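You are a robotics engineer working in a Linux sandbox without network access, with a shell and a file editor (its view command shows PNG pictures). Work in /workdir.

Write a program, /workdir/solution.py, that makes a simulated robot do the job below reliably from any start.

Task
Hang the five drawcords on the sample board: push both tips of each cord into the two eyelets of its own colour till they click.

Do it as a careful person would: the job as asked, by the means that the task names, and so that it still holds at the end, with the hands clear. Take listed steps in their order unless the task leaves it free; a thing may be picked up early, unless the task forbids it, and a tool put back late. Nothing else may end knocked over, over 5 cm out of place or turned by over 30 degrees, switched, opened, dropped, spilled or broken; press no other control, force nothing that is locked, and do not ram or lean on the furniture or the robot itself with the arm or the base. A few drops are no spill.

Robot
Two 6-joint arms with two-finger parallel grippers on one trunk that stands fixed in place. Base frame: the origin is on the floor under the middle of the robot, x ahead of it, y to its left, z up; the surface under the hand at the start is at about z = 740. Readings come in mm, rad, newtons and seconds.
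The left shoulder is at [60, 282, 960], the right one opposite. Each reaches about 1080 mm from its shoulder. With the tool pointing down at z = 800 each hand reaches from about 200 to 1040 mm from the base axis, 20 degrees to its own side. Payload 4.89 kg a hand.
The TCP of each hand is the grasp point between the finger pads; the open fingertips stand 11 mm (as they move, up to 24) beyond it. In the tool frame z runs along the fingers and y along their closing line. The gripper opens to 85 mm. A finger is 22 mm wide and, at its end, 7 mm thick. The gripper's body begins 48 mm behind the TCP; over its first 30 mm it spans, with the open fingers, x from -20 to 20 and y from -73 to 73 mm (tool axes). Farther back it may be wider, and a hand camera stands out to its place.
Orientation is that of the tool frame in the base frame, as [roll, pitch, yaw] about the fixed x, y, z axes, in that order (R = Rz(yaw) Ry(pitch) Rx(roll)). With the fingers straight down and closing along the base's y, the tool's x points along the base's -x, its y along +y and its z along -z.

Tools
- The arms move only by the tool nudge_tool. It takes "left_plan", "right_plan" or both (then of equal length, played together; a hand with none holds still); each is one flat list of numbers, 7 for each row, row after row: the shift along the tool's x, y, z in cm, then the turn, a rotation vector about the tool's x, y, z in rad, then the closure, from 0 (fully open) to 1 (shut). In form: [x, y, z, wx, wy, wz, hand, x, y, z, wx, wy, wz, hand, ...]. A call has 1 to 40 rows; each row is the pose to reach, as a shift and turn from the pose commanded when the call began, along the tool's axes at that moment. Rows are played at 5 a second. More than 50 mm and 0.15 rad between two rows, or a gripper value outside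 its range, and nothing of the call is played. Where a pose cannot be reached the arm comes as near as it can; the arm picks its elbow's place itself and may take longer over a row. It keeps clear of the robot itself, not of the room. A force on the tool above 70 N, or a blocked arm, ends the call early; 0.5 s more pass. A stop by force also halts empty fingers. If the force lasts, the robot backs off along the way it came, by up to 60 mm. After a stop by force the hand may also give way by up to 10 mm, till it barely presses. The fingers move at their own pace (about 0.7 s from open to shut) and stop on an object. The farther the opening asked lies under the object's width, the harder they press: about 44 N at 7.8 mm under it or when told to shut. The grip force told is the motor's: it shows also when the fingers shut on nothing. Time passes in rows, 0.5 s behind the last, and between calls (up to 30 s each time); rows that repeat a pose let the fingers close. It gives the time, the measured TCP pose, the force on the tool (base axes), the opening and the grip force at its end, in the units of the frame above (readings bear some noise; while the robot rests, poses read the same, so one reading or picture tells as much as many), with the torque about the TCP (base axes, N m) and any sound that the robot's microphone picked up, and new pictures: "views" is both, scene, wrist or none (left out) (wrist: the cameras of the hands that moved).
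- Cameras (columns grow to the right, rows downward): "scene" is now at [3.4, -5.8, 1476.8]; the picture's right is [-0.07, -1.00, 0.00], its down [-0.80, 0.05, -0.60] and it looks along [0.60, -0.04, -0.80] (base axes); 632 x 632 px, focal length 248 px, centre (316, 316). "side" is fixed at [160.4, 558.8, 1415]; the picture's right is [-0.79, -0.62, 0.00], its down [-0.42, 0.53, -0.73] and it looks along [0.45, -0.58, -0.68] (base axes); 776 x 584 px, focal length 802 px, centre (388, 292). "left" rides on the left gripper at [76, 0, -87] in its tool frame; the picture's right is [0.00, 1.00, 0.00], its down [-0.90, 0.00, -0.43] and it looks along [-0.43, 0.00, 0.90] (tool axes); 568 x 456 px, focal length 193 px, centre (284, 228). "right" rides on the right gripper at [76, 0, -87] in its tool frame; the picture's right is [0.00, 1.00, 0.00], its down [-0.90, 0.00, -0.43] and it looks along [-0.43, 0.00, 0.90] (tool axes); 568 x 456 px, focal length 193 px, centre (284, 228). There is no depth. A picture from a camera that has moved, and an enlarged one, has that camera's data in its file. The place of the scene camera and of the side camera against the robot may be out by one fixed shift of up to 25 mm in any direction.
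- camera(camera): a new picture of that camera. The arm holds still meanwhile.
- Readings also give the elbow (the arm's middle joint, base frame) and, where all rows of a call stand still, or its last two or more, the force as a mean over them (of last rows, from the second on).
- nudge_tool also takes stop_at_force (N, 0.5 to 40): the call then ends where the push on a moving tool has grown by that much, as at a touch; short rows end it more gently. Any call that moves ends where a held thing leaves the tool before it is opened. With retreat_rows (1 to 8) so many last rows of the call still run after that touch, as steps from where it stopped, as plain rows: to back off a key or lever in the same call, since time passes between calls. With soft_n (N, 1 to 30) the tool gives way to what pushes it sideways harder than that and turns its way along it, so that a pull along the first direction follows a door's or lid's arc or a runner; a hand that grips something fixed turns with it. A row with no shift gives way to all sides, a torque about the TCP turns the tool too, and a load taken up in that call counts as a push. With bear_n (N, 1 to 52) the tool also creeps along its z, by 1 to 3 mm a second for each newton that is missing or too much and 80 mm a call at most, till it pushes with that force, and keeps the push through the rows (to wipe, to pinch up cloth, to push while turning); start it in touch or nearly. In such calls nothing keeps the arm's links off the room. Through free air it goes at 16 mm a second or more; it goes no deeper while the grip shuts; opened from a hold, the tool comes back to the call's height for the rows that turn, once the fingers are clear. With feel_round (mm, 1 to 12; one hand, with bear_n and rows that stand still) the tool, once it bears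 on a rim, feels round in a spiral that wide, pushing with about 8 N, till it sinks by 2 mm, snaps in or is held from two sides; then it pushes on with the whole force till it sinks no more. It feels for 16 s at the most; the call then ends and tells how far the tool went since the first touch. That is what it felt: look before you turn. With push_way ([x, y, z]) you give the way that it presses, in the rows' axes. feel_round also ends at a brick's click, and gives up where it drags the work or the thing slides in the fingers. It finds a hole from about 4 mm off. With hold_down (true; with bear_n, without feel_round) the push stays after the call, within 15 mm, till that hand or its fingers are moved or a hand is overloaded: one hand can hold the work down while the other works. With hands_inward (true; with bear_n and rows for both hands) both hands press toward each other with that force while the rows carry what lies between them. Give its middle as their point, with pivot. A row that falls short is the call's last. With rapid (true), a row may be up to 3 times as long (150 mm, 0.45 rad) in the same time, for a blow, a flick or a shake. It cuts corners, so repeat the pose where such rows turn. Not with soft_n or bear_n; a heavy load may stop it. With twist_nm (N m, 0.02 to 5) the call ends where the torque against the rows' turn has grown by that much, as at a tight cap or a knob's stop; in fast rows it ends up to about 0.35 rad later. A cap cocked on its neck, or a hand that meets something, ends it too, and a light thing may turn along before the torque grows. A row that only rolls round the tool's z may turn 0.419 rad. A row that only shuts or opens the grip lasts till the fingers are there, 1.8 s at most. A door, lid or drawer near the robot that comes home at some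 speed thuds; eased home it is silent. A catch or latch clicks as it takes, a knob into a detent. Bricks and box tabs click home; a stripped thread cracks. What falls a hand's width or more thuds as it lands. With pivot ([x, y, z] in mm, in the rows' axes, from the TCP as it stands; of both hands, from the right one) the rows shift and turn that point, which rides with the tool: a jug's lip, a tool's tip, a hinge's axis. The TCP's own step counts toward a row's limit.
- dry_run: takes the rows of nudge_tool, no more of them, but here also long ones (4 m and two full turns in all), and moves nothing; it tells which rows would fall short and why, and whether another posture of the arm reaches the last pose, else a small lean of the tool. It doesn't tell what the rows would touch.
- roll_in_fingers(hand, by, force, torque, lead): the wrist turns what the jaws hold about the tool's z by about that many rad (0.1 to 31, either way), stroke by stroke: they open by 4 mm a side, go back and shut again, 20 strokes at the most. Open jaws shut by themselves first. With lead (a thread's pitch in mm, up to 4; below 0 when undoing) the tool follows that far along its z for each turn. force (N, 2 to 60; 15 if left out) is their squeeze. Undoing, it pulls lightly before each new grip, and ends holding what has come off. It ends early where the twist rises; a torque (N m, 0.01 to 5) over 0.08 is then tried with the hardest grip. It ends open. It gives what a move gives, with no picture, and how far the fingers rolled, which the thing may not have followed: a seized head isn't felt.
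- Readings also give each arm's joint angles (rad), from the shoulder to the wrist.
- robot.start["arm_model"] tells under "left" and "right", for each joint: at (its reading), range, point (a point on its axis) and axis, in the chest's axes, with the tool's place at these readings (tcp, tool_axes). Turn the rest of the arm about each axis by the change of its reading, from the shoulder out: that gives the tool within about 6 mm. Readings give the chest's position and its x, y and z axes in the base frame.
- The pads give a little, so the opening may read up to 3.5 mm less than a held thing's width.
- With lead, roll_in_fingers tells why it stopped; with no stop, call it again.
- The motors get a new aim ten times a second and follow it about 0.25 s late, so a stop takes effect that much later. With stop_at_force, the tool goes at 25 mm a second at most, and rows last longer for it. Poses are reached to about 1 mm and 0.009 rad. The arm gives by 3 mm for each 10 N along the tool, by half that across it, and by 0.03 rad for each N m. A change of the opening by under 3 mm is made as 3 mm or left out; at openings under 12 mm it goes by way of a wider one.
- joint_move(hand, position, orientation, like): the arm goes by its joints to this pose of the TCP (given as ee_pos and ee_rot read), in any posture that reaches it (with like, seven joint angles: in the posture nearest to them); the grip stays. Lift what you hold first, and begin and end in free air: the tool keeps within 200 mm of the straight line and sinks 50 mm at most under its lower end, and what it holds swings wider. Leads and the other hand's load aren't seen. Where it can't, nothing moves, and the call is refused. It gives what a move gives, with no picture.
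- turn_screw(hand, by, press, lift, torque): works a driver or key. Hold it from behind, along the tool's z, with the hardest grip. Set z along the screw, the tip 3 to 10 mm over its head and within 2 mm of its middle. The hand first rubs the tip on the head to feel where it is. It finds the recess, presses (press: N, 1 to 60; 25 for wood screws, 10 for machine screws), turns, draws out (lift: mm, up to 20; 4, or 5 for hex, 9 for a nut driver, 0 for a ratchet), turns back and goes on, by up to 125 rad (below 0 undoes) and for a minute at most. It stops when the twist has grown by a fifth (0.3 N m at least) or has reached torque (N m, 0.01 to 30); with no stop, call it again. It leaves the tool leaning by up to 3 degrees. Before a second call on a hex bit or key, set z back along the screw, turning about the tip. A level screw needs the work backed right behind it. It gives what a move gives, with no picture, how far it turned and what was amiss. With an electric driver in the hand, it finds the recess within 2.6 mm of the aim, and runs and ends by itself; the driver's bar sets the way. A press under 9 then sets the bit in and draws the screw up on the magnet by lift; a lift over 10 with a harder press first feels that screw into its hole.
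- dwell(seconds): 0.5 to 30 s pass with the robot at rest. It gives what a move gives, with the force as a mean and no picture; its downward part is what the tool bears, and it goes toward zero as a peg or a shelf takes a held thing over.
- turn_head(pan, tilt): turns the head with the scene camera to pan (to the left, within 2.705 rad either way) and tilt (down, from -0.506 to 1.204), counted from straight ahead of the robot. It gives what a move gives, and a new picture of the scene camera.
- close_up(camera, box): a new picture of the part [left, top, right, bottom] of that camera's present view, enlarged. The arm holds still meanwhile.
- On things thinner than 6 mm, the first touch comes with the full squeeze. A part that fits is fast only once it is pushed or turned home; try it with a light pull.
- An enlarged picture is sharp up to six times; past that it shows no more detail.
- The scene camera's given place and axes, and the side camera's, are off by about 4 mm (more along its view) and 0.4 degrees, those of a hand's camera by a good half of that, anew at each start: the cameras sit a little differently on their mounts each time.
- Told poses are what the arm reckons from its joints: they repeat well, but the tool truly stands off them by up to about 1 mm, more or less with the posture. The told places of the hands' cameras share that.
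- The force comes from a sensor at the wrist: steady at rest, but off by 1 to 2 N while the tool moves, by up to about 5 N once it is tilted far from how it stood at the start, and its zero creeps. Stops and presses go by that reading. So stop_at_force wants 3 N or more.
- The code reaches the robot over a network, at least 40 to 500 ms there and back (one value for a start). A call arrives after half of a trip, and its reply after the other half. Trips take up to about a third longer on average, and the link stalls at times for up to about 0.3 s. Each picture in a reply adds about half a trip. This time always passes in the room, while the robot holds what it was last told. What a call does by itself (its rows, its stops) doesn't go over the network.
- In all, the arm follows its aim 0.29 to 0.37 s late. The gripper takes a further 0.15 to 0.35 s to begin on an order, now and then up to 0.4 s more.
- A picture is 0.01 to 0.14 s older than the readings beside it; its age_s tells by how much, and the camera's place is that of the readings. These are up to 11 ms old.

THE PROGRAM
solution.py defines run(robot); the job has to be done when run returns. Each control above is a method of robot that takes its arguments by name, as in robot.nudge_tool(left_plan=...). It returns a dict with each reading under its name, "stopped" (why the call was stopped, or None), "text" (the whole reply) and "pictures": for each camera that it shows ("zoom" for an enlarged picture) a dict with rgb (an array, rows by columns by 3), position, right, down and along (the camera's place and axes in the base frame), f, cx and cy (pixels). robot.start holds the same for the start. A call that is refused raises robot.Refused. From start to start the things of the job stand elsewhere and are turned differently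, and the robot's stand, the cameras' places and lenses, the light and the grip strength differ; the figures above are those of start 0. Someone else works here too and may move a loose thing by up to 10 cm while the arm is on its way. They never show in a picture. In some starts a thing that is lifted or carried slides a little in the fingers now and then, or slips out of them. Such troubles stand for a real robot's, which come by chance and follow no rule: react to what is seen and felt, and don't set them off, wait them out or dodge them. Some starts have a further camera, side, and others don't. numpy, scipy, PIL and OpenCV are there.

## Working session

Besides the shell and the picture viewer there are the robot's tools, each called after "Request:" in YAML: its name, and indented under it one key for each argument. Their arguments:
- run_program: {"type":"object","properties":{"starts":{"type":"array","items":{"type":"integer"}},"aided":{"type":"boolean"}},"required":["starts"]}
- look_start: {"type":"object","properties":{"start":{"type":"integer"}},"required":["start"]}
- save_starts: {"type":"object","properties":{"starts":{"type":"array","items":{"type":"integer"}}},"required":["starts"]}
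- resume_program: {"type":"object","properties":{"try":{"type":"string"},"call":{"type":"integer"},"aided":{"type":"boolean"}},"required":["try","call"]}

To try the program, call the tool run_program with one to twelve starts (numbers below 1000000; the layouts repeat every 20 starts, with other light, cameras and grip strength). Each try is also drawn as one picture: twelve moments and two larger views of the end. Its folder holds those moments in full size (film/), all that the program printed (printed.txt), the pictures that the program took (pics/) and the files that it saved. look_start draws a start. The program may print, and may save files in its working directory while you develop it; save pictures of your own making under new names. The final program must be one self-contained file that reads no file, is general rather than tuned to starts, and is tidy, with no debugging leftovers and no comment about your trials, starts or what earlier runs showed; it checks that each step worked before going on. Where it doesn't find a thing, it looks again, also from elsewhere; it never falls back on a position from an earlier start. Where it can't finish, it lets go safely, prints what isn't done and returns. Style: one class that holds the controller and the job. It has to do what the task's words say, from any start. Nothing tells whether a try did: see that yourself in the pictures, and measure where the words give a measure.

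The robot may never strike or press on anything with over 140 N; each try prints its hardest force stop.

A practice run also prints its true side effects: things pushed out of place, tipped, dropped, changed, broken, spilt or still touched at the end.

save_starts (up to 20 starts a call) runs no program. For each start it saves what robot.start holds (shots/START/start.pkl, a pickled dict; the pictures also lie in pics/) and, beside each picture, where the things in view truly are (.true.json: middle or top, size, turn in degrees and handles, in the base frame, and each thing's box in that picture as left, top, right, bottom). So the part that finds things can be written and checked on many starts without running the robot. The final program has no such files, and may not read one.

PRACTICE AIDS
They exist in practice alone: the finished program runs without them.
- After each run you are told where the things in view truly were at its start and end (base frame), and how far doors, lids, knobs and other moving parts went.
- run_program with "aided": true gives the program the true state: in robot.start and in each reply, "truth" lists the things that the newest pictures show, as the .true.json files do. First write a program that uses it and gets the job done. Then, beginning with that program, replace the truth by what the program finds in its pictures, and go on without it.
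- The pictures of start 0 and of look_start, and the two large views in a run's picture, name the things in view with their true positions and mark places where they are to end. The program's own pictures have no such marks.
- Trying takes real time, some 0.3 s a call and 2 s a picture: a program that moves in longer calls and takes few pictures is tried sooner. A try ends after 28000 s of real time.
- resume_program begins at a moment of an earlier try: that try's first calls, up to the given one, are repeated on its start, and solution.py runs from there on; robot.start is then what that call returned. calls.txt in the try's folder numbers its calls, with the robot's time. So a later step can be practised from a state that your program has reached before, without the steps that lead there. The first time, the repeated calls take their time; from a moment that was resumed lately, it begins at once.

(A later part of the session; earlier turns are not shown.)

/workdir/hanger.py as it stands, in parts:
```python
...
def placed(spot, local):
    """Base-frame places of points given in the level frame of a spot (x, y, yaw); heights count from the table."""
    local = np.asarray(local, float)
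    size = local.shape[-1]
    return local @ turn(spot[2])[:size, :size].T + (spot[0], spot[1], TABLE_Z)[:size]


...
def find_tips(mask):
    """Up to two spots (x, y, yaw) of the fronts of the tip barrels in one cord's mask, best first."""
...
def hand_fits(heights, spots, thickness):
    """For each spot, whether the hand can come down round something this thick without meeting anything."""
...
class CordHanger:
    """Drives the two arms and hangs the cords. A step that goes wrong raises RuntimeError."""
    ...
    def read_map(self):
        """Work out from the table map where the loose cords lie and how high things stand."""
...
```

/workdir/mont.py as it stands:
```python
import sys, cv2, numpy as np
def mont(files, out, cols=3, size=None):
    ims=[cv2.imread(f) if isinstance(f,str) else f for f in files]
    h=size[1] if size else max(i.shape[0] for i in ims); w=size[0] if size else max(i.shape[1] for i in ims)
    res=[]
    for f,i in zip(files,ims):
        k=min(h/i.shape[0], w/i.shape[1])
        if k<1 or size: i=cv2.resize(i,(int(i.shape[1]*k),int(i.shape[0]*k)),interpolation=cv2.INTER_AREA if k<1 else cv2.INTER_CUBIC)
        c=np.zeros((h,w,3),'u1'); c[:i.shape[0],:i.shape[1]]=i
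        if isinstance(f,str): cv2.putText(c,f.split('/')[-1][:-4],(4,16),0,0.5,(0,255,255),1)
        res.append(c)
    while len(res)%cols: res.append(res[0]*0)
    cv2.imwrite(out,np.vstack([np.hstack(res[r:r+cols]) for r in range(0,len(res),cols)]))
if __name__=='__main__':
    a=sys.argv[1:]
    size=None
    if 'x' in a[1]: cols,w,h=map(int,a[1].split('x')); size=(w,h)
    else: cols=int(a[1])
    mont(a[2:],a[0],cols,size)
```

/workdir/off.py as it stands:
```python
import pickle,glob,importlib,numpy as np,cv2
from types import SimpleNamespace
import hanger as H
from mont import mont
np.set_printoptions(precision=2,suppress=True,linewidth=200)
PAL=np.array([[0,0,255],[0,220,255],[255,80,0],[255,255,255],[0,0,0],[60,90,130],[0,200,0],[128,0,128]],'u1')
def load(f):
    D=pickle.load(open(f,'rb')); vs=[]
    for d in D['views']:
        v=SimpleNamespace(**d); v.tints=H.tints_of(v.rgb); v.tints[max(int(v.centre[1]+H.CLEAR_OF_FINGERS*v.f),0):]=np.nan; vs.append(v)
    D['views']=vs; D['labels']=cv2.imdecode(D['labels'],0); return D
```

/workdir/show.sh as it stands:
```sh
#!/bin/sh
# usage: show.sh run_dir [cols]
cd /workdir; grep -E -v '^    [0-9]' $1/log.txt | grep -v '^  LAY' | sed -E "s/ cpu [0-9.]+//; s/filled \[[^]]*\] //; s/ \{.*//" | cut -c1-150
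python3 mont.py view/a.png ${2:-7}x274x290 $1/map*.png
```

Request:
run_program:
  starts: [2,3,4,5,6,7,8,9,10,12]
  aided: true

```text
start 2: the program ran to its end; ended at 543 s after 257 calls; force stops 0; side effects: none; picture: runs/016_start2/film.png
truly, at the start (base frame, mm): red drawcord middle [550.0, 111.0, 743.0]; red cord tip middle [639.0, 100.0, 746.0], turned -111.0 degrees; red cord tip middle [624.0, 61.0, 746.0], turned -111.0 degrees; yellow drawcord middle [511.0, 201.0, 743.0]; yellow cord tip middle [594.0, 233.0, 746.0], turned -83.0 degrees; yellow cord tip middle [599.0, 191.0, 746.0], turned -83.0 degrees; blue drawcord middle [537.0, -86.0, 743.0]; blue cord tip middle [626.0, -83.0, 746.0], turned -102.0 degrees; blue cord tip middle [617.0, -124.0, 746.0], turned -102.0 degrees; white drawcord middle [568.0, -9.0, 743.0]; white cord tip middle [653.0, 17.0, 746.0], turned -87.0 degrees; white cord tip middle [655.0, -25.0, 746.0], turned -87.0 degrees; black drawcord middle [653.0, -286.0, 743.0]; black cord tip middle [721.0, -229.0, 746.0], turned -63.0 degrees; black cord tip middle [740.0, -266.0, 746.0], turned -63.0 degrees; large lock housing middle [685.0, 374.0, 766.0], turned -90.0 degrees
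truly, at the end (base frame, mm): red drawcord middle [599.0, 153.0, 779.0]; red cord tip middle [684.0, 172.0, 792.0], turned -90.0 degrees; red cord tip middle [684.0, 132.0, 792.0], turned -90.0 degrees; yellow drawcord middle [599.0, 73.0, 778.0]; yellow cord tip middle [684.0, 92.0, 792.0], turned -90.0 degrees; yellow cord tip middle [684.0, 52.0, 792.0], turned -90.0 degrees; blue drawcord middle [599.0, -6.0, 778.0]; blue cord tip middle [684.0, 12.0, 792.0], turned -90.0 degrees; blue cord tip middle [684.0, -27.0, 792.0], turned -90.0 degrees; white drawcord middle [599.0, -87.0, 780.0]; white cord tip middle [684.0, -68.0, 792.0], turned -90.0 degrees; white cord tip middle [684.0, -108.0, 792.0], turned -90.0 degrees; black drawcord middle [599.0, -166.0, 780.0]; black cord tip middle [684.0, -148.0, 792.0], turned -90.0 degrees; black cord tip middle [684.0, -188.0, 792.0], turned -90.0 degrees; spring rack middle [500.0, 347.0, 750.0], turned -90.0 degrees
All five cords are hung.
surveys 15 clock 540.9

start 3: the program ran to its end; ended at 410 s after 242 calls; force stops 0; side effects: none; picture: runs/016_start3/film.png
truly, at the start (base frame, mm): red drawcord middle [558.0, 44.0, 743.0]; red cord tip middle [621.0, 106.0, 746.0], turned -59.0 degrees; red cord tip middle [642.0, 70.0, 746.0], turned -59.0 degrees; yellow drawcord middle [555.0, 236.0, 743.0]; yellow cord tip middle [644.0, 222.0, 746.0], turned -117.0 degrees; yellow cord tip middle [626.0, 185.0, 746.0], turned -116.0 degrees; blue drawcord middle [580.0, -129.0, 743.0]; blue cord tip middle [644.0, -67.0, 746.0], turned -60.0 degrees; blue cord tip middle [665.0, -103.0, 746.0], turned -60.0 degrees; white drawcord middle [496.0, -31.0, 743.0]; white cord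 tip middle [580.0, -2.0, 746.0], turned -84.0 degrees; white cord tip middle [584.0, -44.0, 746.0], turned -84.0 degrees; black drawcord middle [560.0, -204.0, 743.0]; black cord tip middle [636.0, -157.0, 746.0], turned -72.0 degrees; black cord tip middle [649.0, -197.0, 746.0], turned -72.0 degrees; large lock spring middle [500.0, 290.0, 763.0], turned -90.0 degrees
truly, at the end (base frame, mm): red drawcord middle [599.0, 153.0, 780.0]; red cord tip middle [684.0, 172.0, 792.0], turned -90.0 degrees; red cord tip middle [684.0, 132.0, 792.0], turned -89.0 degrees; yellow drawcord middle [599.0, 67.0, 780.0]; yellow cord tip middle [684.0, 92.0, 792.0], turned -90.0 degrees; yellow cord tip middle [684.0, 52.0, 792.0], turned -90.0 degrees; blue drawcord middle [599.0, -7.0, 780.0]; blue cord tip middle [684.0, 12.0, 792.0], turned -90.0 degrees; blue cord tip middle [684.0, -28.0, 792.0], turned -90.0 degrees; white drawcord middle [599.0, -87.0, 779.0]; white cord tip middle [684.0, -68.0, 792.0], turned -90.0 degrees; white cord tip middle [684.0, -108.0, 792.0], turned -90.0 degrees; black drawcord middle [599.0, -166.0, 779.0]; black cord tip middle [684.0, -148.0, 792.0], turned -90.0 degrees; black cord tip middle [684.0, -188.0, 792.0], turned -90.0 degrees; large lock spring middle [499.0, 291.0, 763.0], turned -90.0 degrees
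All five cords are hung.
surveys 14 clock 409.6

start 4: the program ran to its end; ended at 403 s after 257 calls; force stops 0; side effects: none; picture: runs/016_start4/film.png
truly, at the start (base frame, mm): red drawcord middle [514.0, 31.0, 743.0]; red cord tip middle [579.0, 90.0, 746.0], turned -64.0 degrees; red cord tip middle [602.0, 52.0, 746.0], turned -63.0 degrees; yellow drawcord middle [635.0, 208.0, 743.0]; yellow cord tip middle [704.0, 264.0, 746.0], turned -65.0 degrees; yellow cord tip middle [722.0, 225.0, 746.0], turned -65.0 degrees; blue drawcord middle [575.0, -93.0, 743.0]; blue cord tip middle [663.0, -75.0, 746.0], turned -93.0 degrees; blue cord tip middle [661.0, -117.0, 746.0], turned -93.0 degrees; white drawcord middle [494.0, 12.0, 745.0]; white cord tip middle [586.0, 11.0, 746.0], turned -104.0 degrees; white cord tip middle [569.0, -34.0, 746.0], turned -105.0 degrees; black drawcord middle [458.0, -212.0, 743.0]; black cord tip middle [525.0, -153.0, 746.0], turned -62.0 degrees; black cord tip middle [545.0, -190.0, 746.0], turned -62.0 degrees; large lock spring middle [500.0, 290.0, 763.0], turned -90.0 degrees
truly, at the end (base frame, mm): red drawcord middle [599.0, 153.0, 779.0]; red cord tip middle [684.0, 172.0, 792.0], turned -90.0 degrees; red cord tip middle [684.0, 132.0, 792.0], turned -89.0 degrees; yellow drawcord middle [599.0, 73.0, 780.0]; yellow cord tip middle [684.0, 92.0, 792.0], turned -90.0 degrees; yellow cord tip middle [684.0, 52.0, 792.0], turned -90.0 degrees; blue drawcord middle [599.0, -6.0, 778.0]; blue cord tip middle [684.0, 12.0, 792.0], turned -90.0 degrees; blue cord tip middle [684.0, -28.0, 792.0], turned -90.0 degrees; white drawcord middle [599.0, -85.0, 780.0]; white cord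 tip middle [684.0, -68.0, 792.0], turned -90.0 degrees; white cord tip middle [684.0, -108.0, 792.0], turned -90.0 degrees; black drawcord middle [599.0, -167.0, 780.0]; black cord tip middle [684.0, -148.0, 792.0], turned -90.0 degrees; black cord tip middle [684.0, -188.0, 792.0], turned -90.0 degrees; large lock spring middle [500.0, 290.0, 763.0], turned -90.0 degrees
All five cords are hung.
surveys 15 clock 402.4

start 5: the program ran to its end; ended at 661 s after 357 calls; force stops 0; side effects: none; picture: runs/016_start5/film.png
truly, at the start (base frame, mm): red drawcord middle [503.0, 46.0, 747.0]; red cord tip middle [588.0, 34.0, 746.0], turned 91.0 degrees; red cord tip middle [579.0, 16.0, 747.0], turned 59.0 degrees; yellow drawcord middle [563.0, 165.0, 744.0]; yellow cord tip middle [647.0, 181.0, 746.0], turned -93.0 degrees; yellow cord tip middle [649.0, 162.0, 746.0], turned -78.0 degrees; blue drawcord middle [521.0, -106.0, 743.0]; blue cord tip middle [600.0, -65.0, 746.0], turned -76.0 degrees; blue cord tip middle [610.0, -105.0, 746.0], turned -76.0 degrees; white drawcord middle [567.0, 116.0, 745.0]; white cord tip middle [644.0, 79.0, 746.0], turned -130.0 degrees; white cord tip middle [631.0, 58.0, 746.0], turned -119.0 degrees; black drawcord middle [545.0, -241.0, 743.0]; black cord tip middle [629.0, -214.0, 746.0], turned -85.0 degrees; black cord tip middle [632.0, -256.0, 746.0], turned -85.0 degrees; large lock spring middle [500.0, 290.0, 763.0], turned -90.0 degrees
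truly, at the end (base frame, mm): red drawcord middle [598.0, 153.0, 786.0]; red cord tip middle [683.0, 132.0, 792.0], turned 90.0 degrees; red cord tip middle [684.0, 172.0, 792.0], turned 90.0 degrees; yellow drawcord middle [599.0, 71.0, 778.0]; yellow cord tip middle [684.0, 92.0, 792.0], turned -90.0 degrees; yellow cord tip middle [684.0, 52.0, 792.0], turned -90.0 degrees; blue drawcord middle [599.0, -7.0, 780.0]; blue cord tip middle [684.0, 12.0, 792.0], turned -90.0 degrees; blue cord tip middle [684.0, -28.0, 792.0], turned -89.0 degrees; white drawcord middle [599.0, -87.0, 781.0]; white cord tip middle [684.0, -68.0, 792.0], turned -90.0 degrees; white cord tip middle [684.0, -108.0, 792.0], turned -90.0 degrees; black drawcord middle [599.0, -166.0, 778.0]; black cord tip middle [684.0, -148.0, 792.0], turned -90.0 degrees; black cord tip middle [684.0, -188.0, 792.0], turned -90.0 degrees; large lock spring middle [501.0, 291.0, 763.0], turned -89.0 degrees
Setback: the red cord can't be taken where it was seen
Setback: the tip did not click into its eyelet
Setback: the white cord can't be taken where it was seen
All five cords are hung.
surveys 21 clock 660.4

start 6: the program ran to its end; ended at 511 s after 276 calls; force stops 0; side effects: none; picture: runs/016_start6/film.png
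truly, at the start (base frame, mm): red drawcord middle [491.0, 39.0, 743.0]; red cord tip middle [562.0, 92.0, 746.0], turned -67.0 degrees; red cord tip middle [579.0, 53.0, 746.0], turned -67.0 degrees; yellow drawcord middle [549.0, 212.0, 743.0]; yellow cord tip middle [635.0, 233.0, 746.0], turned -90.0 degrees; yellow cord tip middle [635.0, 191.0, 746.0], turned -90.0 degrees; blue drawcord middle [584.0, -92.0, 743.0]; blue cord tip middle [669.0, -85.0, 746.0], turned -101.0 degrees; blue cord tip middle [669.0, -126.0, 746.0], turned -100.0 degrees; white drawcord middle [513.0, -23.0, 743.0]; white cord tip middle [599.0, -3.0, 746.0], turned -88.0 degrees; white cord tip middle [596.0, -24.0, 746.0], turned -75.0 degrees; black drawcord middle [550.0, -217.0, 743.0]; black cord tip middle [639.0, -213.0, 746.0], turned -101.0 degrees; black cord tip middle [631.0, -254.0, 746.0], turned -101.0 degrees; large lock housing middle [685.0, 374.0, 766.0], turned -90.0 degrees
truly, at the end (base frame, mm): red drawcord middle [599.0, 153.0, 780.0]; red cord tip middle [684.0, 172.0, 792.0], turned -90.0 degrees; red cord tip middle [684.0, 132.0, 792.0], turned -90.0 degrees; yellow drawcord middle [598.0, 73.0, 781.0]; yellow cord tip middle [684.0, 92.0, 792.0], turned -90.0 degrees; yellow cord tip middle [684.0, 52.0, 792.0], turned -90.0 degrees; blue drawcord middle [599.0, -5.0, 781.0]; blue cord tip middle [684.0, 12.0, 792.0], turned -90.0 degrees; blue cord tip middle [684.0, -28.0, 792.0], turned -90.0 degrees; white drawcord middle [599.0, -87.0, 780.0]; white cord tip middle [684.0, -68.0, 792.0], turned -90.0 degrees; white cord tip middle [684.0, -108.0, 792.0], turned -90.0 degrees; black drawcord middle [599.0, -166.0, 781.0]; black cord tip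 middle [684.0, -148.0, 792.0], turned -90.0 degrees; black cord tip middle [683.0, -188.0, 792.0], turned -90.0 degrees; large lock spring middle [500.0, 290.0, 763.0], turned -90.0 degrees
All five cords are hung.
surveys 16 clock 510.4

start 7: the program ran to its end; ended at 553 s after 307 calls; force stops 0; side effects: none; picture: runs/016_start7/film.png
truly, at the start (base frame, mm): red drawcord middle [482.0, 103.0, 745.0]; red cord tip middle [568.0, 105.0, 746.0], turned -105.0 degrees; red cord tip middle [564.0, 64.0, 746.0], turned -102.0 degrees; yellow drawcord middle [481.0, 161.0, 745.0]; yellow cord tip middle [566.0, 182.0, 746.0], turned -90.0 degrees; yellow cord tip middle [567.0, 151.0, 746.0], turned -83.0 degrees; blue drawcord middle [511.0, -57.0, 743.0]; blue cord tip middle [598.0, -74.0, 746.0], turned -115.0 degrees; blue cord tip middle [580.0, -112.0, 746.0], turned -115.0 degrees; white drawcord middle [550.0, 77.0, 744.0]; white cord tip middle [641.0, 74.0, 746.0], turned -112.0 degrees; white cord tip middle [625.0, 35.0, 746.0], turned -112.0 degrees; black drawcord middle [531.0, -226.0, 743.0]; black cord tip middle [617.0, -204.0, 746.0], turned -89.0 degrees; black cord tip middle [617.0, -246.0, 746.0], turned -89.0 degrees; large lock spring middle [500.0, 290.0, 763.0], turned -90.0 degrees
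truly, at the end (base frame, mm): red drawcord middle [598.0, 153.0, 779.0]; red cord tip middle [683.0, 172.0, 792.0], turned -90.0 degrees; red cord tip middle [684.0, 132.0, 792.0], turned -89.0 degrees; yellow drawcord middle [598.0, 72.0, 780.0]; yellow cord tip middle [683.0, 92.0, 792.0], turned -90.0 degrees; yellow cord tip middle [684.0, 52.0, 792.0], turned -89.0 degrees; blue drawcord middle [599.0, -8.0, 777.0]; blue cord tip middle [684.0, 12.0, 792.0], turned -90.0 degrees; blue cord tip middle [684.0, -28.0, 792.0], turned -90.0 degrees; white drawcord middle [600.0, -99.0, 780.0]; white cord tip middle [684.0, -68.0, 792.0], turned -90.0 degrees; white cord tip middle [684.0, -108.0, 792.0], turned -90.0 degrees; black drawcord middle [599.0, -166.0, 778.0]; black cord tip middle [684.0, -148.0, 792.0], turned -90.0 degrees; black cord tip middle [684.0, -188.0, 792.0], turned -89.0 degrees; large lock spring middle [500.0, 290.0, 763.0], turned -90.0 degrees
All five cords are hung.
surveys 18 clock 552.0

start 8: the program ran to its end; ended at 640 s after 293 calls; force stops 0; side effects: none; picture: runs/016_start8/film.png
truly, at the start (base frame, mm): red drawcord middle [535.0, 103.0, 743.0]; red cord tip middle [624.0, 106.0, 746.0], turned -102.0 degrees; red cord tip middle [615.0, 65.0, 746.0], turned -102.0 degrees; yellow drawcord middle [633.0, 278.0, 743.0]; yellow cord tip middle [723.0, 261.0, 746.0], turned -113.0 degrees; yellow cord tip middle [702.0, 226.0, 746.0], turned -112.0 degrees; blue drawcord middle [472.0, -82.0, 743.0]; blue cord tip middle [559.0, -65.0, 746.0], turned -93.0 degrees; blue cord tip middle [557.0, -107.0, 746.0], turned -93.0 degrees; white drawcord middle [543.0, 10.0, 743.0]; white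 cord tip middle [631.0, 14.0, 746.0], turned -101.0 degrees; white cord tip middle [623.0, -27.0, 746.0], turned -101.0 degrees; black drawcord middle [447.0, -171.0, 743.0]; black cord tip middle [533.0, -146.0, 746.0], turned -87.0 degrees; black cord tip middle [535.0, -188.0, 746.0], turned -87.0 degrees; large lock spring middle [500.0, 290.0, 763.0], turned -90.0 degrees
truly, at the end (base frame, mm): red drawcord middle [599.0, 153.0, 779.0]; red cord tip middle [684.0, 172.0, 792.0], turned -90.0 degrees; red cord tip middle [684.0, 132.0, 792.0], turned -90.0 degrees; yellow drawcord middle [599.0, 74.0, 780.0]; yellow cord tip middle [684.0, 92.0, 792.0], turned -90.0 degrees; yellow cord tip middle [684.0, 52.0, 792.0], turned -90.0 degrees; blue drawcord middle [599.0, -7.0, 778.0]; blue cord tip middle [683.0, 12.0, 792.0], turned -90.0 degrees; blue cord tip middle [684.0, -28.0, 792.0], turned -90.0 degrees; white drawcord middle [599.0, -86.0, 780.0]; white cord tip middle [684.0, -68.0, 792.0], turned -90.0 degrees; white cord tip middle [684.0, -108.0, 792.0], turned -90.0 degrees; black drawcord middle [599.0, -167.0, 780.0]; black cord tip middle [684.0, -148.0, 792.0], turned -90.0 degrees; black cord tip middle [684.0, -188.0, 792.0], turned -90.0 degrees; large lock spring middle [500.0, 290.0, 763.0], turned -90.0 degrees
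All five cords are hung.
surveys 17 clock 638.7

start 9: the program ran to its end; ended at 491 s after 294 calls; force stops 0; side effects: none; picture: runs/016_start9/film.png
truly, at the start (base frame, mm): red drawcord middle [523.0, 102.0, 743.0]; red cord tip middle [612.0, 103.0, 746.0], turned -103.0 degrees; red cord tip middle [603.0, 63.0, 746.0], turned -103.0 degrees; yellow drawcord middle [501.0, 194.0, 743.0]; yellow cord tip middle [590.0, 186.0, 746.0], turned -109.0 degrees; yellow cord tip middle [576.0, 147.0, 746.0], turned -109.0 degrees; blue drawcord middle [469.0, -50.0, 744.0]; blue cord tip middle [558.0, -59.0, 746.0], turned -109.0 degrees; blue cord tip middle [547.0, -88.0, 747.0], turned -102.0 degrees; white drawcord middle [556.0, -21.0, 743.0]; white cord tip middle [645.0, -17.0, 746.0], turned -101.0 degrees; white cord tip middle [637.0, -58.0, 746.0], turned -101.0 degrees; black drawcord middle [533.0, -103.0, 743.0]; black cord tip middle [625.0, -122.0, 746.0], turned -114.0 degrees; black cord tip middle [593.0, -168.0, 746.0], turned -121.0 degrees; large lock housing middle [685.0, 375.0, 766.0], turned -90.0 degrees
truly, at the end (base frame, mm): red drawcord middle [599.0, 153.0, 780.0]; red cord tip middle [684.0, 173.0, 792.0], turned -90.0 degrees; red cord tip middle [684.0, 133.0, 792.0], turned -90.0 degrees; yellow drawcord middle [599.0, 72.0, 780.0]; yellow cord tip middle [684.0, 93.0, 792.0], turned -90.0 degrees; yellow cord tip middle [684.0, 52.0, 792.0], turned -89.0 degrees; blue drawcord middle [599.0, -6.0, 781.0]; blue cord tip middle [684.0, 13.0, 792.0], turned -90.0 degrees; blue cord tip middle [684.0, -28.0, 792.0], turned -90.0 degrees; white drawcord middle [599.0, -87.0, 779.0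]; white cord tip middle [683.0, -67.0, 792.0], turned -90.0 degrees; white cord tip middle [684.0, -108.0, 792.0], turned -89.0 degrees; black drawcord middle [599.0, -167.0, 781.0]; black cord tip middle [684.0, -147.0, 792.0], turned -90.0 degrees; black cord tip middle [684.0, -188.0, 792.0], turned -90.0 degrees; large lock spring middle [500.0, 290.0, 763.0], turned -90.0 degrees
All five cords are hung.
surveys 17 clock 491.0

start 10: the program ran to its end; ended at 493 s after 264 calls; force stops 0; side effects: none; picture: runs/016_start10/film.png
truly, at the start (base frame, mm): red drawcord middle [496.0, 76.0, 743.0]; red cord tip middle [578.0, 111.0, 746.0], turned -81.0 degrees; red cord tip middle [584.0, 69.0, 746.0], turned -81.0 degrees; yellow drawcord middle [532.0, 138.0, 743.0]; yellow cord tip middle [598.0, 188.0, 746.0], turned -55.0 degrees; yellow cord tip middle [622.0, 153.0, 746.0], turned -55.0 degrees; blue drawcord middle [508.0, -94.0, 743.0]; blue cord tip middle [594.0, -71.0, 746.0], turned -89.0 degrees; blue cord tip middle [595.0, -113.0, 746.0], turned -89.0 degrees; white drawcord middle [570.0, -25.0, 743.0]; white cord tip middle [657.0, -6.0, 746.0], turned -91.0 degrees; white cord tip middle [656.0, -48.0, 746.0], turned -91.0 degrees; black drawcord middle [554.0, -211.0, 743.0]; black cord tip middle [642.0, -200.0, 746.0], turned -96.0 degrees; black cord tip middle [637.0, -242.0, 746.0], turned -96.0 degrees; large lock spring middle [500.0, 290.0, 763.0], turned -90.0 degrees
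truly, at the end (base frame, mm): red drawcord middle [599.0, 153.0, 779.0]; red cord tip middle [684.0, 172.0, 792.0], turned -90.0 degrees; red cord tip middle [684.0, 132.0, 792.0], turned -89.0 degrees; yellow drawcord middle [602.0, 90.0, 781.0]; yellow cord tip middle [684.0, 92.0, 792.0], turned -90.0 degrees; yellow cord tip middle [684.0, 52.0, 792.0], turned -89.0 degrees; blue drawcord middle [599.0, -7.0, 778.0]; blue cord tip middle [684.0, 12.0, 792.0], turned -90.0 degrees; blue cord tip middle [684.0, -28.0, 792.0], turned -89.0 degrees; white drawcord middle [599.0, -87.0, 779.0]; white cord tip middle [684.0, -68.0, 792.0], turned -90.0 degrees; white cord tip middle [684.0, -108.0, 792.0], turned -89.0 degrees; black drawcord middle [599.0, -166.0, 780.0]; black cord tip middle [684.0, -148.0, 792.0], turned -90.0 degrees; black cord tip middle [684.0, -188.0, 792.0], turned -89.0 degrees; large lock spring middle [500.0, 290.0, 763.0], turned -90.0 degrees
All five cords are hung.
surveys 15 clock 492.4

start 12: the program ran to its end; ended at 475 s after 240 calls; force stops 0; side effects: none; picture: runs/016_start12/film.png
truly, at the start (base frame, mm): red drawcord middle [569.0, -3.0, 743.0]; red cord tip middle [647.0, 40.0, 746.0], turned -75.0 degrees; red cord tip middle [658.0, -1.0, 746.0], turned -75.0 degrees; yellow drawcord middle [609.0, 106.0, 743.0]; yellow cord tip middle [696.0, 120.0, 746.0], turned -94.0 degrees; yellow cord tip middle [693.0, 78.0, 746.0], turned -94.0 degrees; blue drawcord middle [607.0, -163.0, 745.0]; blue cord tip middle [691.0, -121.0, 746.0], turned -77.0 degrees; blue cord tip middle [695.0, -189.0, 752.0], turned -92.0 degrees; white drawcord middle [598.0, -66.0, 743.0]; white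 cord tip middle [682.0, -37.0, 746.0], turned -85.0 degrees; white cord tip middle [686.0, -79.0, 746.0], turned -85.0 degrees; black drawcord middle [633.0, -185.0, 743.0]; black cord tip middle [718.0, -210.0, 746.0], turned -120.0 degrees; black cord tip middle [696.0, -246.0, 746.0], turned -120.0 degrees; large lock spring middle [550.0, 240.0, 763.0], turned -90.0 degrees
truly, at the end (base frame, mm): red drawcord middle [649.0, 103.0, 779.0]; red cord tip middle [734.0, 122.0, 792.0], turned -90.0 degrees; red cord tip middle [734.0, 82.0, 792.0], turned -90.0 degrees; yellow drawcord middle [649.0, 23.0, 780.0]; yellow cord tip middle [734.0, 42.0, 792.0], turned -90.0 degrees; yellow cord tip middle [734.0, 2.0, 792.0], turned -89.0 degrees; blue drawcord middle [649.0, -57.0, 779.0]; blue cord tip middle [734.0, -38.0, 792.0], turned -90.0 degrees; blue cord tip middle [734.0, -78.0, 792.0], turned -90.0 degrees; white drawcord middle [649.0, -136.0, 779.0]; white cord tip middle [734.0, -118.0, 792.0], turned -90.0 degrees; white cord tip middle [734.0, -158.0, 792.0], turned -90.0 degrees; black drawcord middle [649.0, -214.0, 778.0]; black cord tip middle [734.0, -198.0, 792.0], turned -90.0 degrees; black cord tip middle [734.0, -238.0, 792.0], turned -90.0 degrees; large lock spring middle [550.0, 240.0, 763.0], turned -90.0 degrees
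All five cords are hung.
surveys 14 clock 473.4
```

```bash
cd /workdir; cp hanger.py solution_v1.py; grep -h PLUG runs/016_start*/log.txt | awk '{print $4, $6}' | sort | uniq -c | sort -k3 -n | tail -12; grep -h FREE runs/016*/log.txt | python3 -c "
import sys,re,numpy as np
a=np.array([[float(x) for x in re.findall(r'-?\d+\.?\d*',l)] for l in sys.stdin]); print(len(a)); print(a[(a[:,0]%2==1)|(a[:,1]>-70)|(a[:,1]<-200)|(a[:,2]>-100)])
print(np.percentile(a[:,1:],[0,10,50,90,100],axis=0))"; ./show.sh runs/016_start5 | grep -v SURVEY; grep -l -i "heard" runs/016*/log.txt | wc -l; grep -h -o "heard[^']*" runs/016*/log.txt | cut -c1-40| sort | uniq -c
```

```text
      5 True 7.9
      4 True 8.0
      3 True 8.1
      2 True 8.2
      2 True 8.3
      1 True 8.8
      1 True 9.0
      1 True 9.3
      2 True 9.4
      1 True 9.6
      1 True 9.7
      1 False 32.6
52
[[   8. -207. -135. -111.]
 [   4.  -68. -115.  -51.]
 [   0.  -63. -113.  -51.]
 [   0.  -69. -116.  -52.]
 [   1. -206.  132.  115.]
 [   2. -204. -130. -109.]
 [   8. -206. -136. -111.]
 [   5. -157.  131.   84.]
 [   8. -205. -138. -109.]
 [   0.  -55. -112.  -49.]]
[[-207.  -156.  -112. ]
 [-199.8 -147.9 -108.8]
 [-139.5 -136.   -81. ]
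 [ -83.  -116.2  -52.8]
 [ -55.   132.   115. ]]
BOARD [690.97  -8.68   0.  ] [0, 1, 2, 3, 4]
  PICK left yellow [505.  165.   -1.4] pinch target red
  PICK left white [513.   144.     0.87] pinch target red
  PICK left red [449.    64.     1.22] pinch target red
  PICK left red [600.24  52.43  -0.41] tip target red
  SETBACK the red cord can't be taken where it was seen
  PICK left red [530.43 -37.41  -1.92] tip target red
  PLUG left 1 True t 9.3 seat [ 1.01  0.84 -1.2  -0.    0.01  0.01]
  FREE red 1 [-206.  132.] 115
  UNPLUG left 1
  PICK left red [464.73 245.6    0.73] tip target red
  PLUG left 0 False t 32.6 seat None
  SETBACK the tip did not click into its eyelet
  PICK left white [281.   102.    -0.87] pinch target red
  SETBACK the white cord can't be taken where it was seen
  PICK left white [368.    87.    -0.52] pinch target red
  PICK left red [611.34 238.43   0.74] tip target red
  PLUG left 0 True t 9.4 seat [ 1.18  0.84 -1.1  -0.    0.02  0.  ]
  FREE red 0 [-137. -146.] -80
  PICK left red [549.95  41.33  -1.39] tip target red
  PLUG left 1 True t 7.1 seat [-1.19  0.94  0.    0.   -0.    0.01]
  PICK left yellow [337.95 -43.12   0.57] tip target yellow
  PLUG left 2 True t 6.6 seat [-2.45  0.94 -0.1   0.    0.01  0.  ]
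  FREE yellow 2 [-204. -130.] -109
  PICK left yellow [492.12 -23.31  -1.91] tip target yellow
  PLUG left 3 True t 6.9 seat [ 1.98  1.04 -0.3   0.    0.01  0.  ]
  PICK right blue [593.28 -68.45   0.24] tip target blue
  PLUG right 4 True t 7.2 seat [-1.29  0.74  0.1  -0.    0.01  0.01]
  FREE blue 4 [-120. -132.] -78
  PICK right blue [ 567.27 -104.66   -1.35] tip target blue
  PLUG right 5 True t 6.8 seat [-0.56  0.84 -0.4  -0.    0.01 -0.  ]
  PICK right black [ 491.   -246.      1.57] pinch target white
  PICK left white [331.33 167.11   0.58] tip target white
  PLUG left 6 True t 6.9 seat [-2.43  0.64 -0.7   0.    0.01  0.  ]
  FREE white 6 [-165. -152.] -94
  PICK right white [ 527.53 -204.24   -1.65] tip target white
  PLUG right 7 True t 6.9 seat [-0.99  0.54 -0.1   0.   -0.    0.  ]
  PICK right black [353.97 -69.11   0.28] tip target black
  PLUG right 8 True t 6.5 seat [-0.86  0.84 -0.6  -0.    0.01 -0.  ]
  FREE black 8 [-206. -136.] -111
  PICK right black [ 490.92 -269.92   -1.94] tip target black
  PLUG right 9 True t 6.5 seat [-2.03  0.74 -0.2   0.    0.01  0.  ]
10
      2 heard: pop
    102 heard: snap
```

View /workdir/view/a.png

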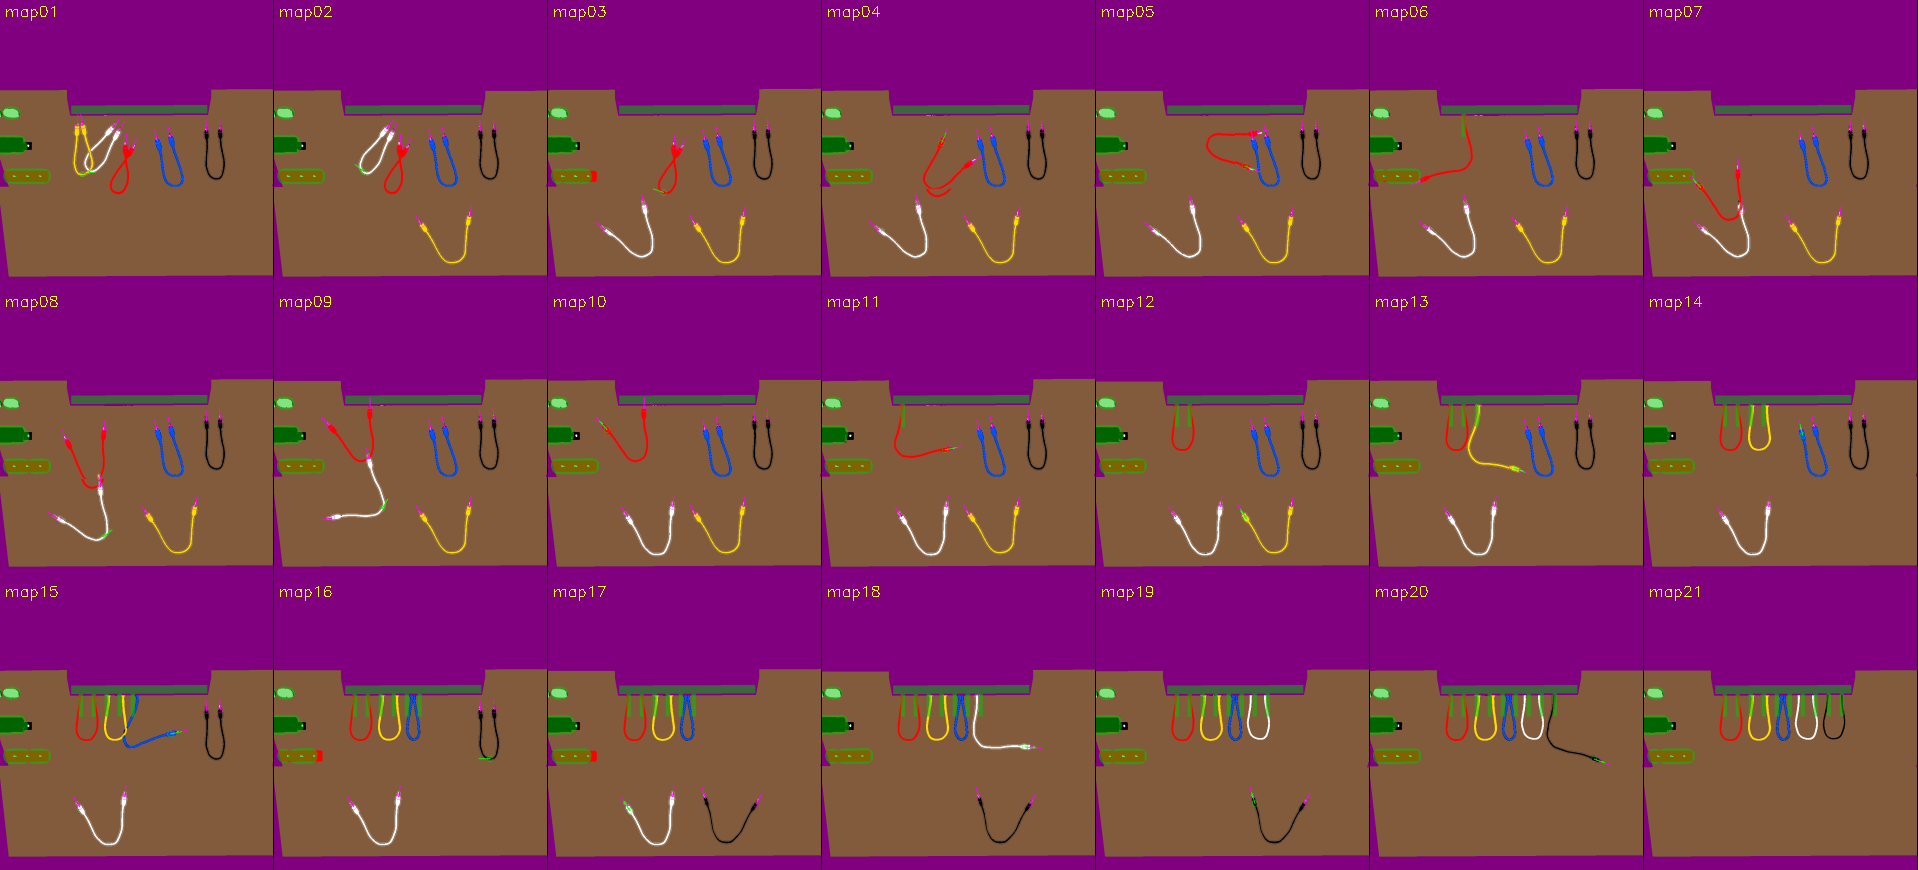

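```bash
cd /workdir; grep -l UNPLUG runs/016*/log.txt; grep -A22 "PICK left red \[464.73" runs/016_start5/log.txt | cut -c1-200 | tail -19; for n in 7 8 9; do echo $n; ./show.sh runs/016_start$n | grep -E "PICK|UNPL" | awk '{printf "%s-%s-%s ", $2,$3,$(NF-2)}'; echo; done; ./show.sh runs/016_start8 6 >/dev/null
```

```text
runs/016_start5/log.txt
runs/016_start7/log.txt
    114 208.3 l 9 [466.8  246.5  764.4    0.68  -0.01  -0.  ] err [ 0.57 -0.26  6.4 ] F [-0.1, 0.8, 1.6] w 21.5 {'stop_at_force': 4.0}  9 (left hand): the force on the tool changed by as much 
    115 209.4 l 1 [465.6  247.   765.     0.68  -0.     0.  ] err [-0.63  0.24 -0.4 ] F [-0.1, 0.5, 0.9] w 21.5   
    116 211.1 l 1 [465.7  247.   765.1    0.68  -0.     0.  ] err [0.1 0.  0.1] F [-0.1, 0.5, 0.8] w 11.6   
  LAY [648.22 171.14 811.4    0.     0.     0.  ] 3.35
    117 216.7 l 24 [ 374.8   114.8  1011.7     0.01    0.      0.  ] err [0.76 0.44 0.3 ] F [-0.5, 0.4, 0.2] w 11.6   
    118 220.4 l 14 [647.7 169.7 810.2   0.    0.   -0. ] err [-0.52 -1.44 -1.2 ] F [-0.4, 1.5, 1.1] w 11.6   
    119 221.4 l 1 [655.1 171.3 811.3   0.    0.   -0. ] err [-0.12  0.13 -0.1 ] F [-0.4, 1.6, 0.8] w 11.6   
    120 223.3 l 13 [660.1  170.9  811.7    0.01   0.01   0.01] err [-32.12  -0.42   0.3 ] F [-0.6, 1.3, -0.2] w 11.6 {'stop_at_force': 22.0}  6 (left hand): the force on the tool changed by as much 
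    121 224.3 l 1 [654.7  171.2  811.6    0.01  -0.01  -0.  ] err [-0.52  0.03  0.2 ] F [-0.1, 0.9, -0.1] w 11.6   
    122 236.1 l 3 [665.4  172.5  805.9    0.02   0.05  -0.03] err [10.7  1.3 -5.7] F [-0.4, 2.1, 0.2] w 11.6 {'bear_n': 8.0, 'feel_round': 4.0, 'push_way': [-1.0, 0.0, 0.0]}  3 (left hand): it sank an
    123 237.7 l 9 [666.7  172.4  805.9    0.01   0.05  -0.02] err [-25.51  -0.21   0.  ] F [-0.8, 1.7, 0.5] w 11.6 {'stop_at_force': 22.0}  4 (left hand): the force on the tool changed by as much 
    124 238.9 l 2 [654.6  170.8  811.4    0.    -0.02   0.  ] err [-0.62 -0.37  0.  ] F [-0.3, 1.4, -0.5] w 11.6   
    125 251.4 l 3 [665.4  172.4  805.8    0.01   0.03  -0.03] err [10.8  1.6 -5.6] F [-0.7, 1.6, 0.5] w 11.6 {'bear_n': 8.0, 'feel_round': 9.0, 'push_way': [-1.0, 0.0, 0.0]}  3 (left hand): it sank an
    126 253.0 l 9 [667.   172.3  805.7    0.01   0.04  -0.02] err [-25.21  -0.21  -0.1 ] F [-1.2, 1.0, 1.2] w 11.6 {'stop_at_force': 22.0}  5 (left hand): the force on the tool changed by as much 
  PLUG left 0 False t 32.6 seat None
  SETBACK the tip did not click into its eyelet
    127 256.6 l 14 [505.   171.8  787.6    0.    -0.02   0.01] err [-0.22  0.18 -2.8 ] F [-0.1, 1.0, 0.6] w 11.6   
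    128 259.1 l 8 [505.2  171.9  764.9    0.01  -0.    -0.  ] err [-0.02  0.28 -0.5 ] F [-0.3, 0.8, 1.1] w 11.6 {'stop_at_force': 4.0}  
    129 260.6 l 1 [505.3  171.9  764.8    0.01   0.01  -0.  ] err [ 0.1  0.  -0.1] F [-0.7, 0.7, 1.0] w 21.2   
7
left-white-pinch left-yellow-pinch left-red-tip left-red-tip right-blue-pinch left-yellow-tip left-yellow-tip right-blue-tip right-5-UNPLUG right-blue-tip right-blue-tip right-black-pinch right-white-pinch right-white-tip right-white-tip right-black-tip right-black-tip 
8
left-white-pinch left-red-tip left-red-tip right-blue-pinch left-yellow-pinch left-yellow-tip left-yellow-tip right-black-pinch right-blue-tip right-blue-tip left-white-pinch right-white-tip right-white-tip right-black-pinch right-black-tip right-black-tip 
9
left-yellow-pinch right-white-pinch left-red-tip left-red-tip right-blue-pinch left-black-pinch left-yellow-pinch left-yellow-tip left-yellow-tip right-blue-tip right-blue-tip right-white-tip right-white-tip left-black-pinch right-black-tip right-black-tip 
```

```bash
cd /workdir; cat > t4.py <<'E'
from off import *
import sys
ims=[]
for f,c in [('runs/014_start11/survey%02d.pkl'%n,2) for n in (11,12,13,14)]+[('runs/015_start11/survey04.pkl',2)]+[('runs/015_start15/survey%02d.pkl'%n,3) for n in (4,7,8)]:
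    D=load(f)
    s=H.CordHanger.__new__(H.CordHanger)
    s.board,s.order,s.filled,s.clicked,s.labels,s.edge,s.misses=D['board'],D['order'],D['filled'],D['clicked'],D['labels'],-502,[]
    s.read_map(); m=s.cords[c]; mid=np.argwhere(m).mean(0).astype(int)
    im=np.kron(PAL[s.labels],np.ones((3,3,1),'u1'))
    for t in H.find_tips(m):
        sp=np.append(H.placed(t,(-16.,0)),t[2]); ok=H.hand_fits(s.heights,[sp],12.)[0]
        for sg in (1,-1):
            P=(H.placed(sp,np.array([[-12,9*sg],[12,9*sg],[12,20*sg],[-12,20*sg]],float))-H.MAP_ORIGIN)[:,::-1]*3+1
            cv2.polylines(im,[P.astype('i4')],True,(0,255,0) if ok else (0,0,255),1)
    ims.append(np.ascontiguousarray(im[max(mid[0]-80,0)*3:(mid[0]+80)*3,(mid[1]-80)*3:(mid[1]+80)*3][::-1,::-1]))
cv2.imwrite('view/a.png',np.vstack([np.hstack(ims[:4]),np.hstack(ims[4:])]))
E
python3 t4.py
```

```text
(no output)
```

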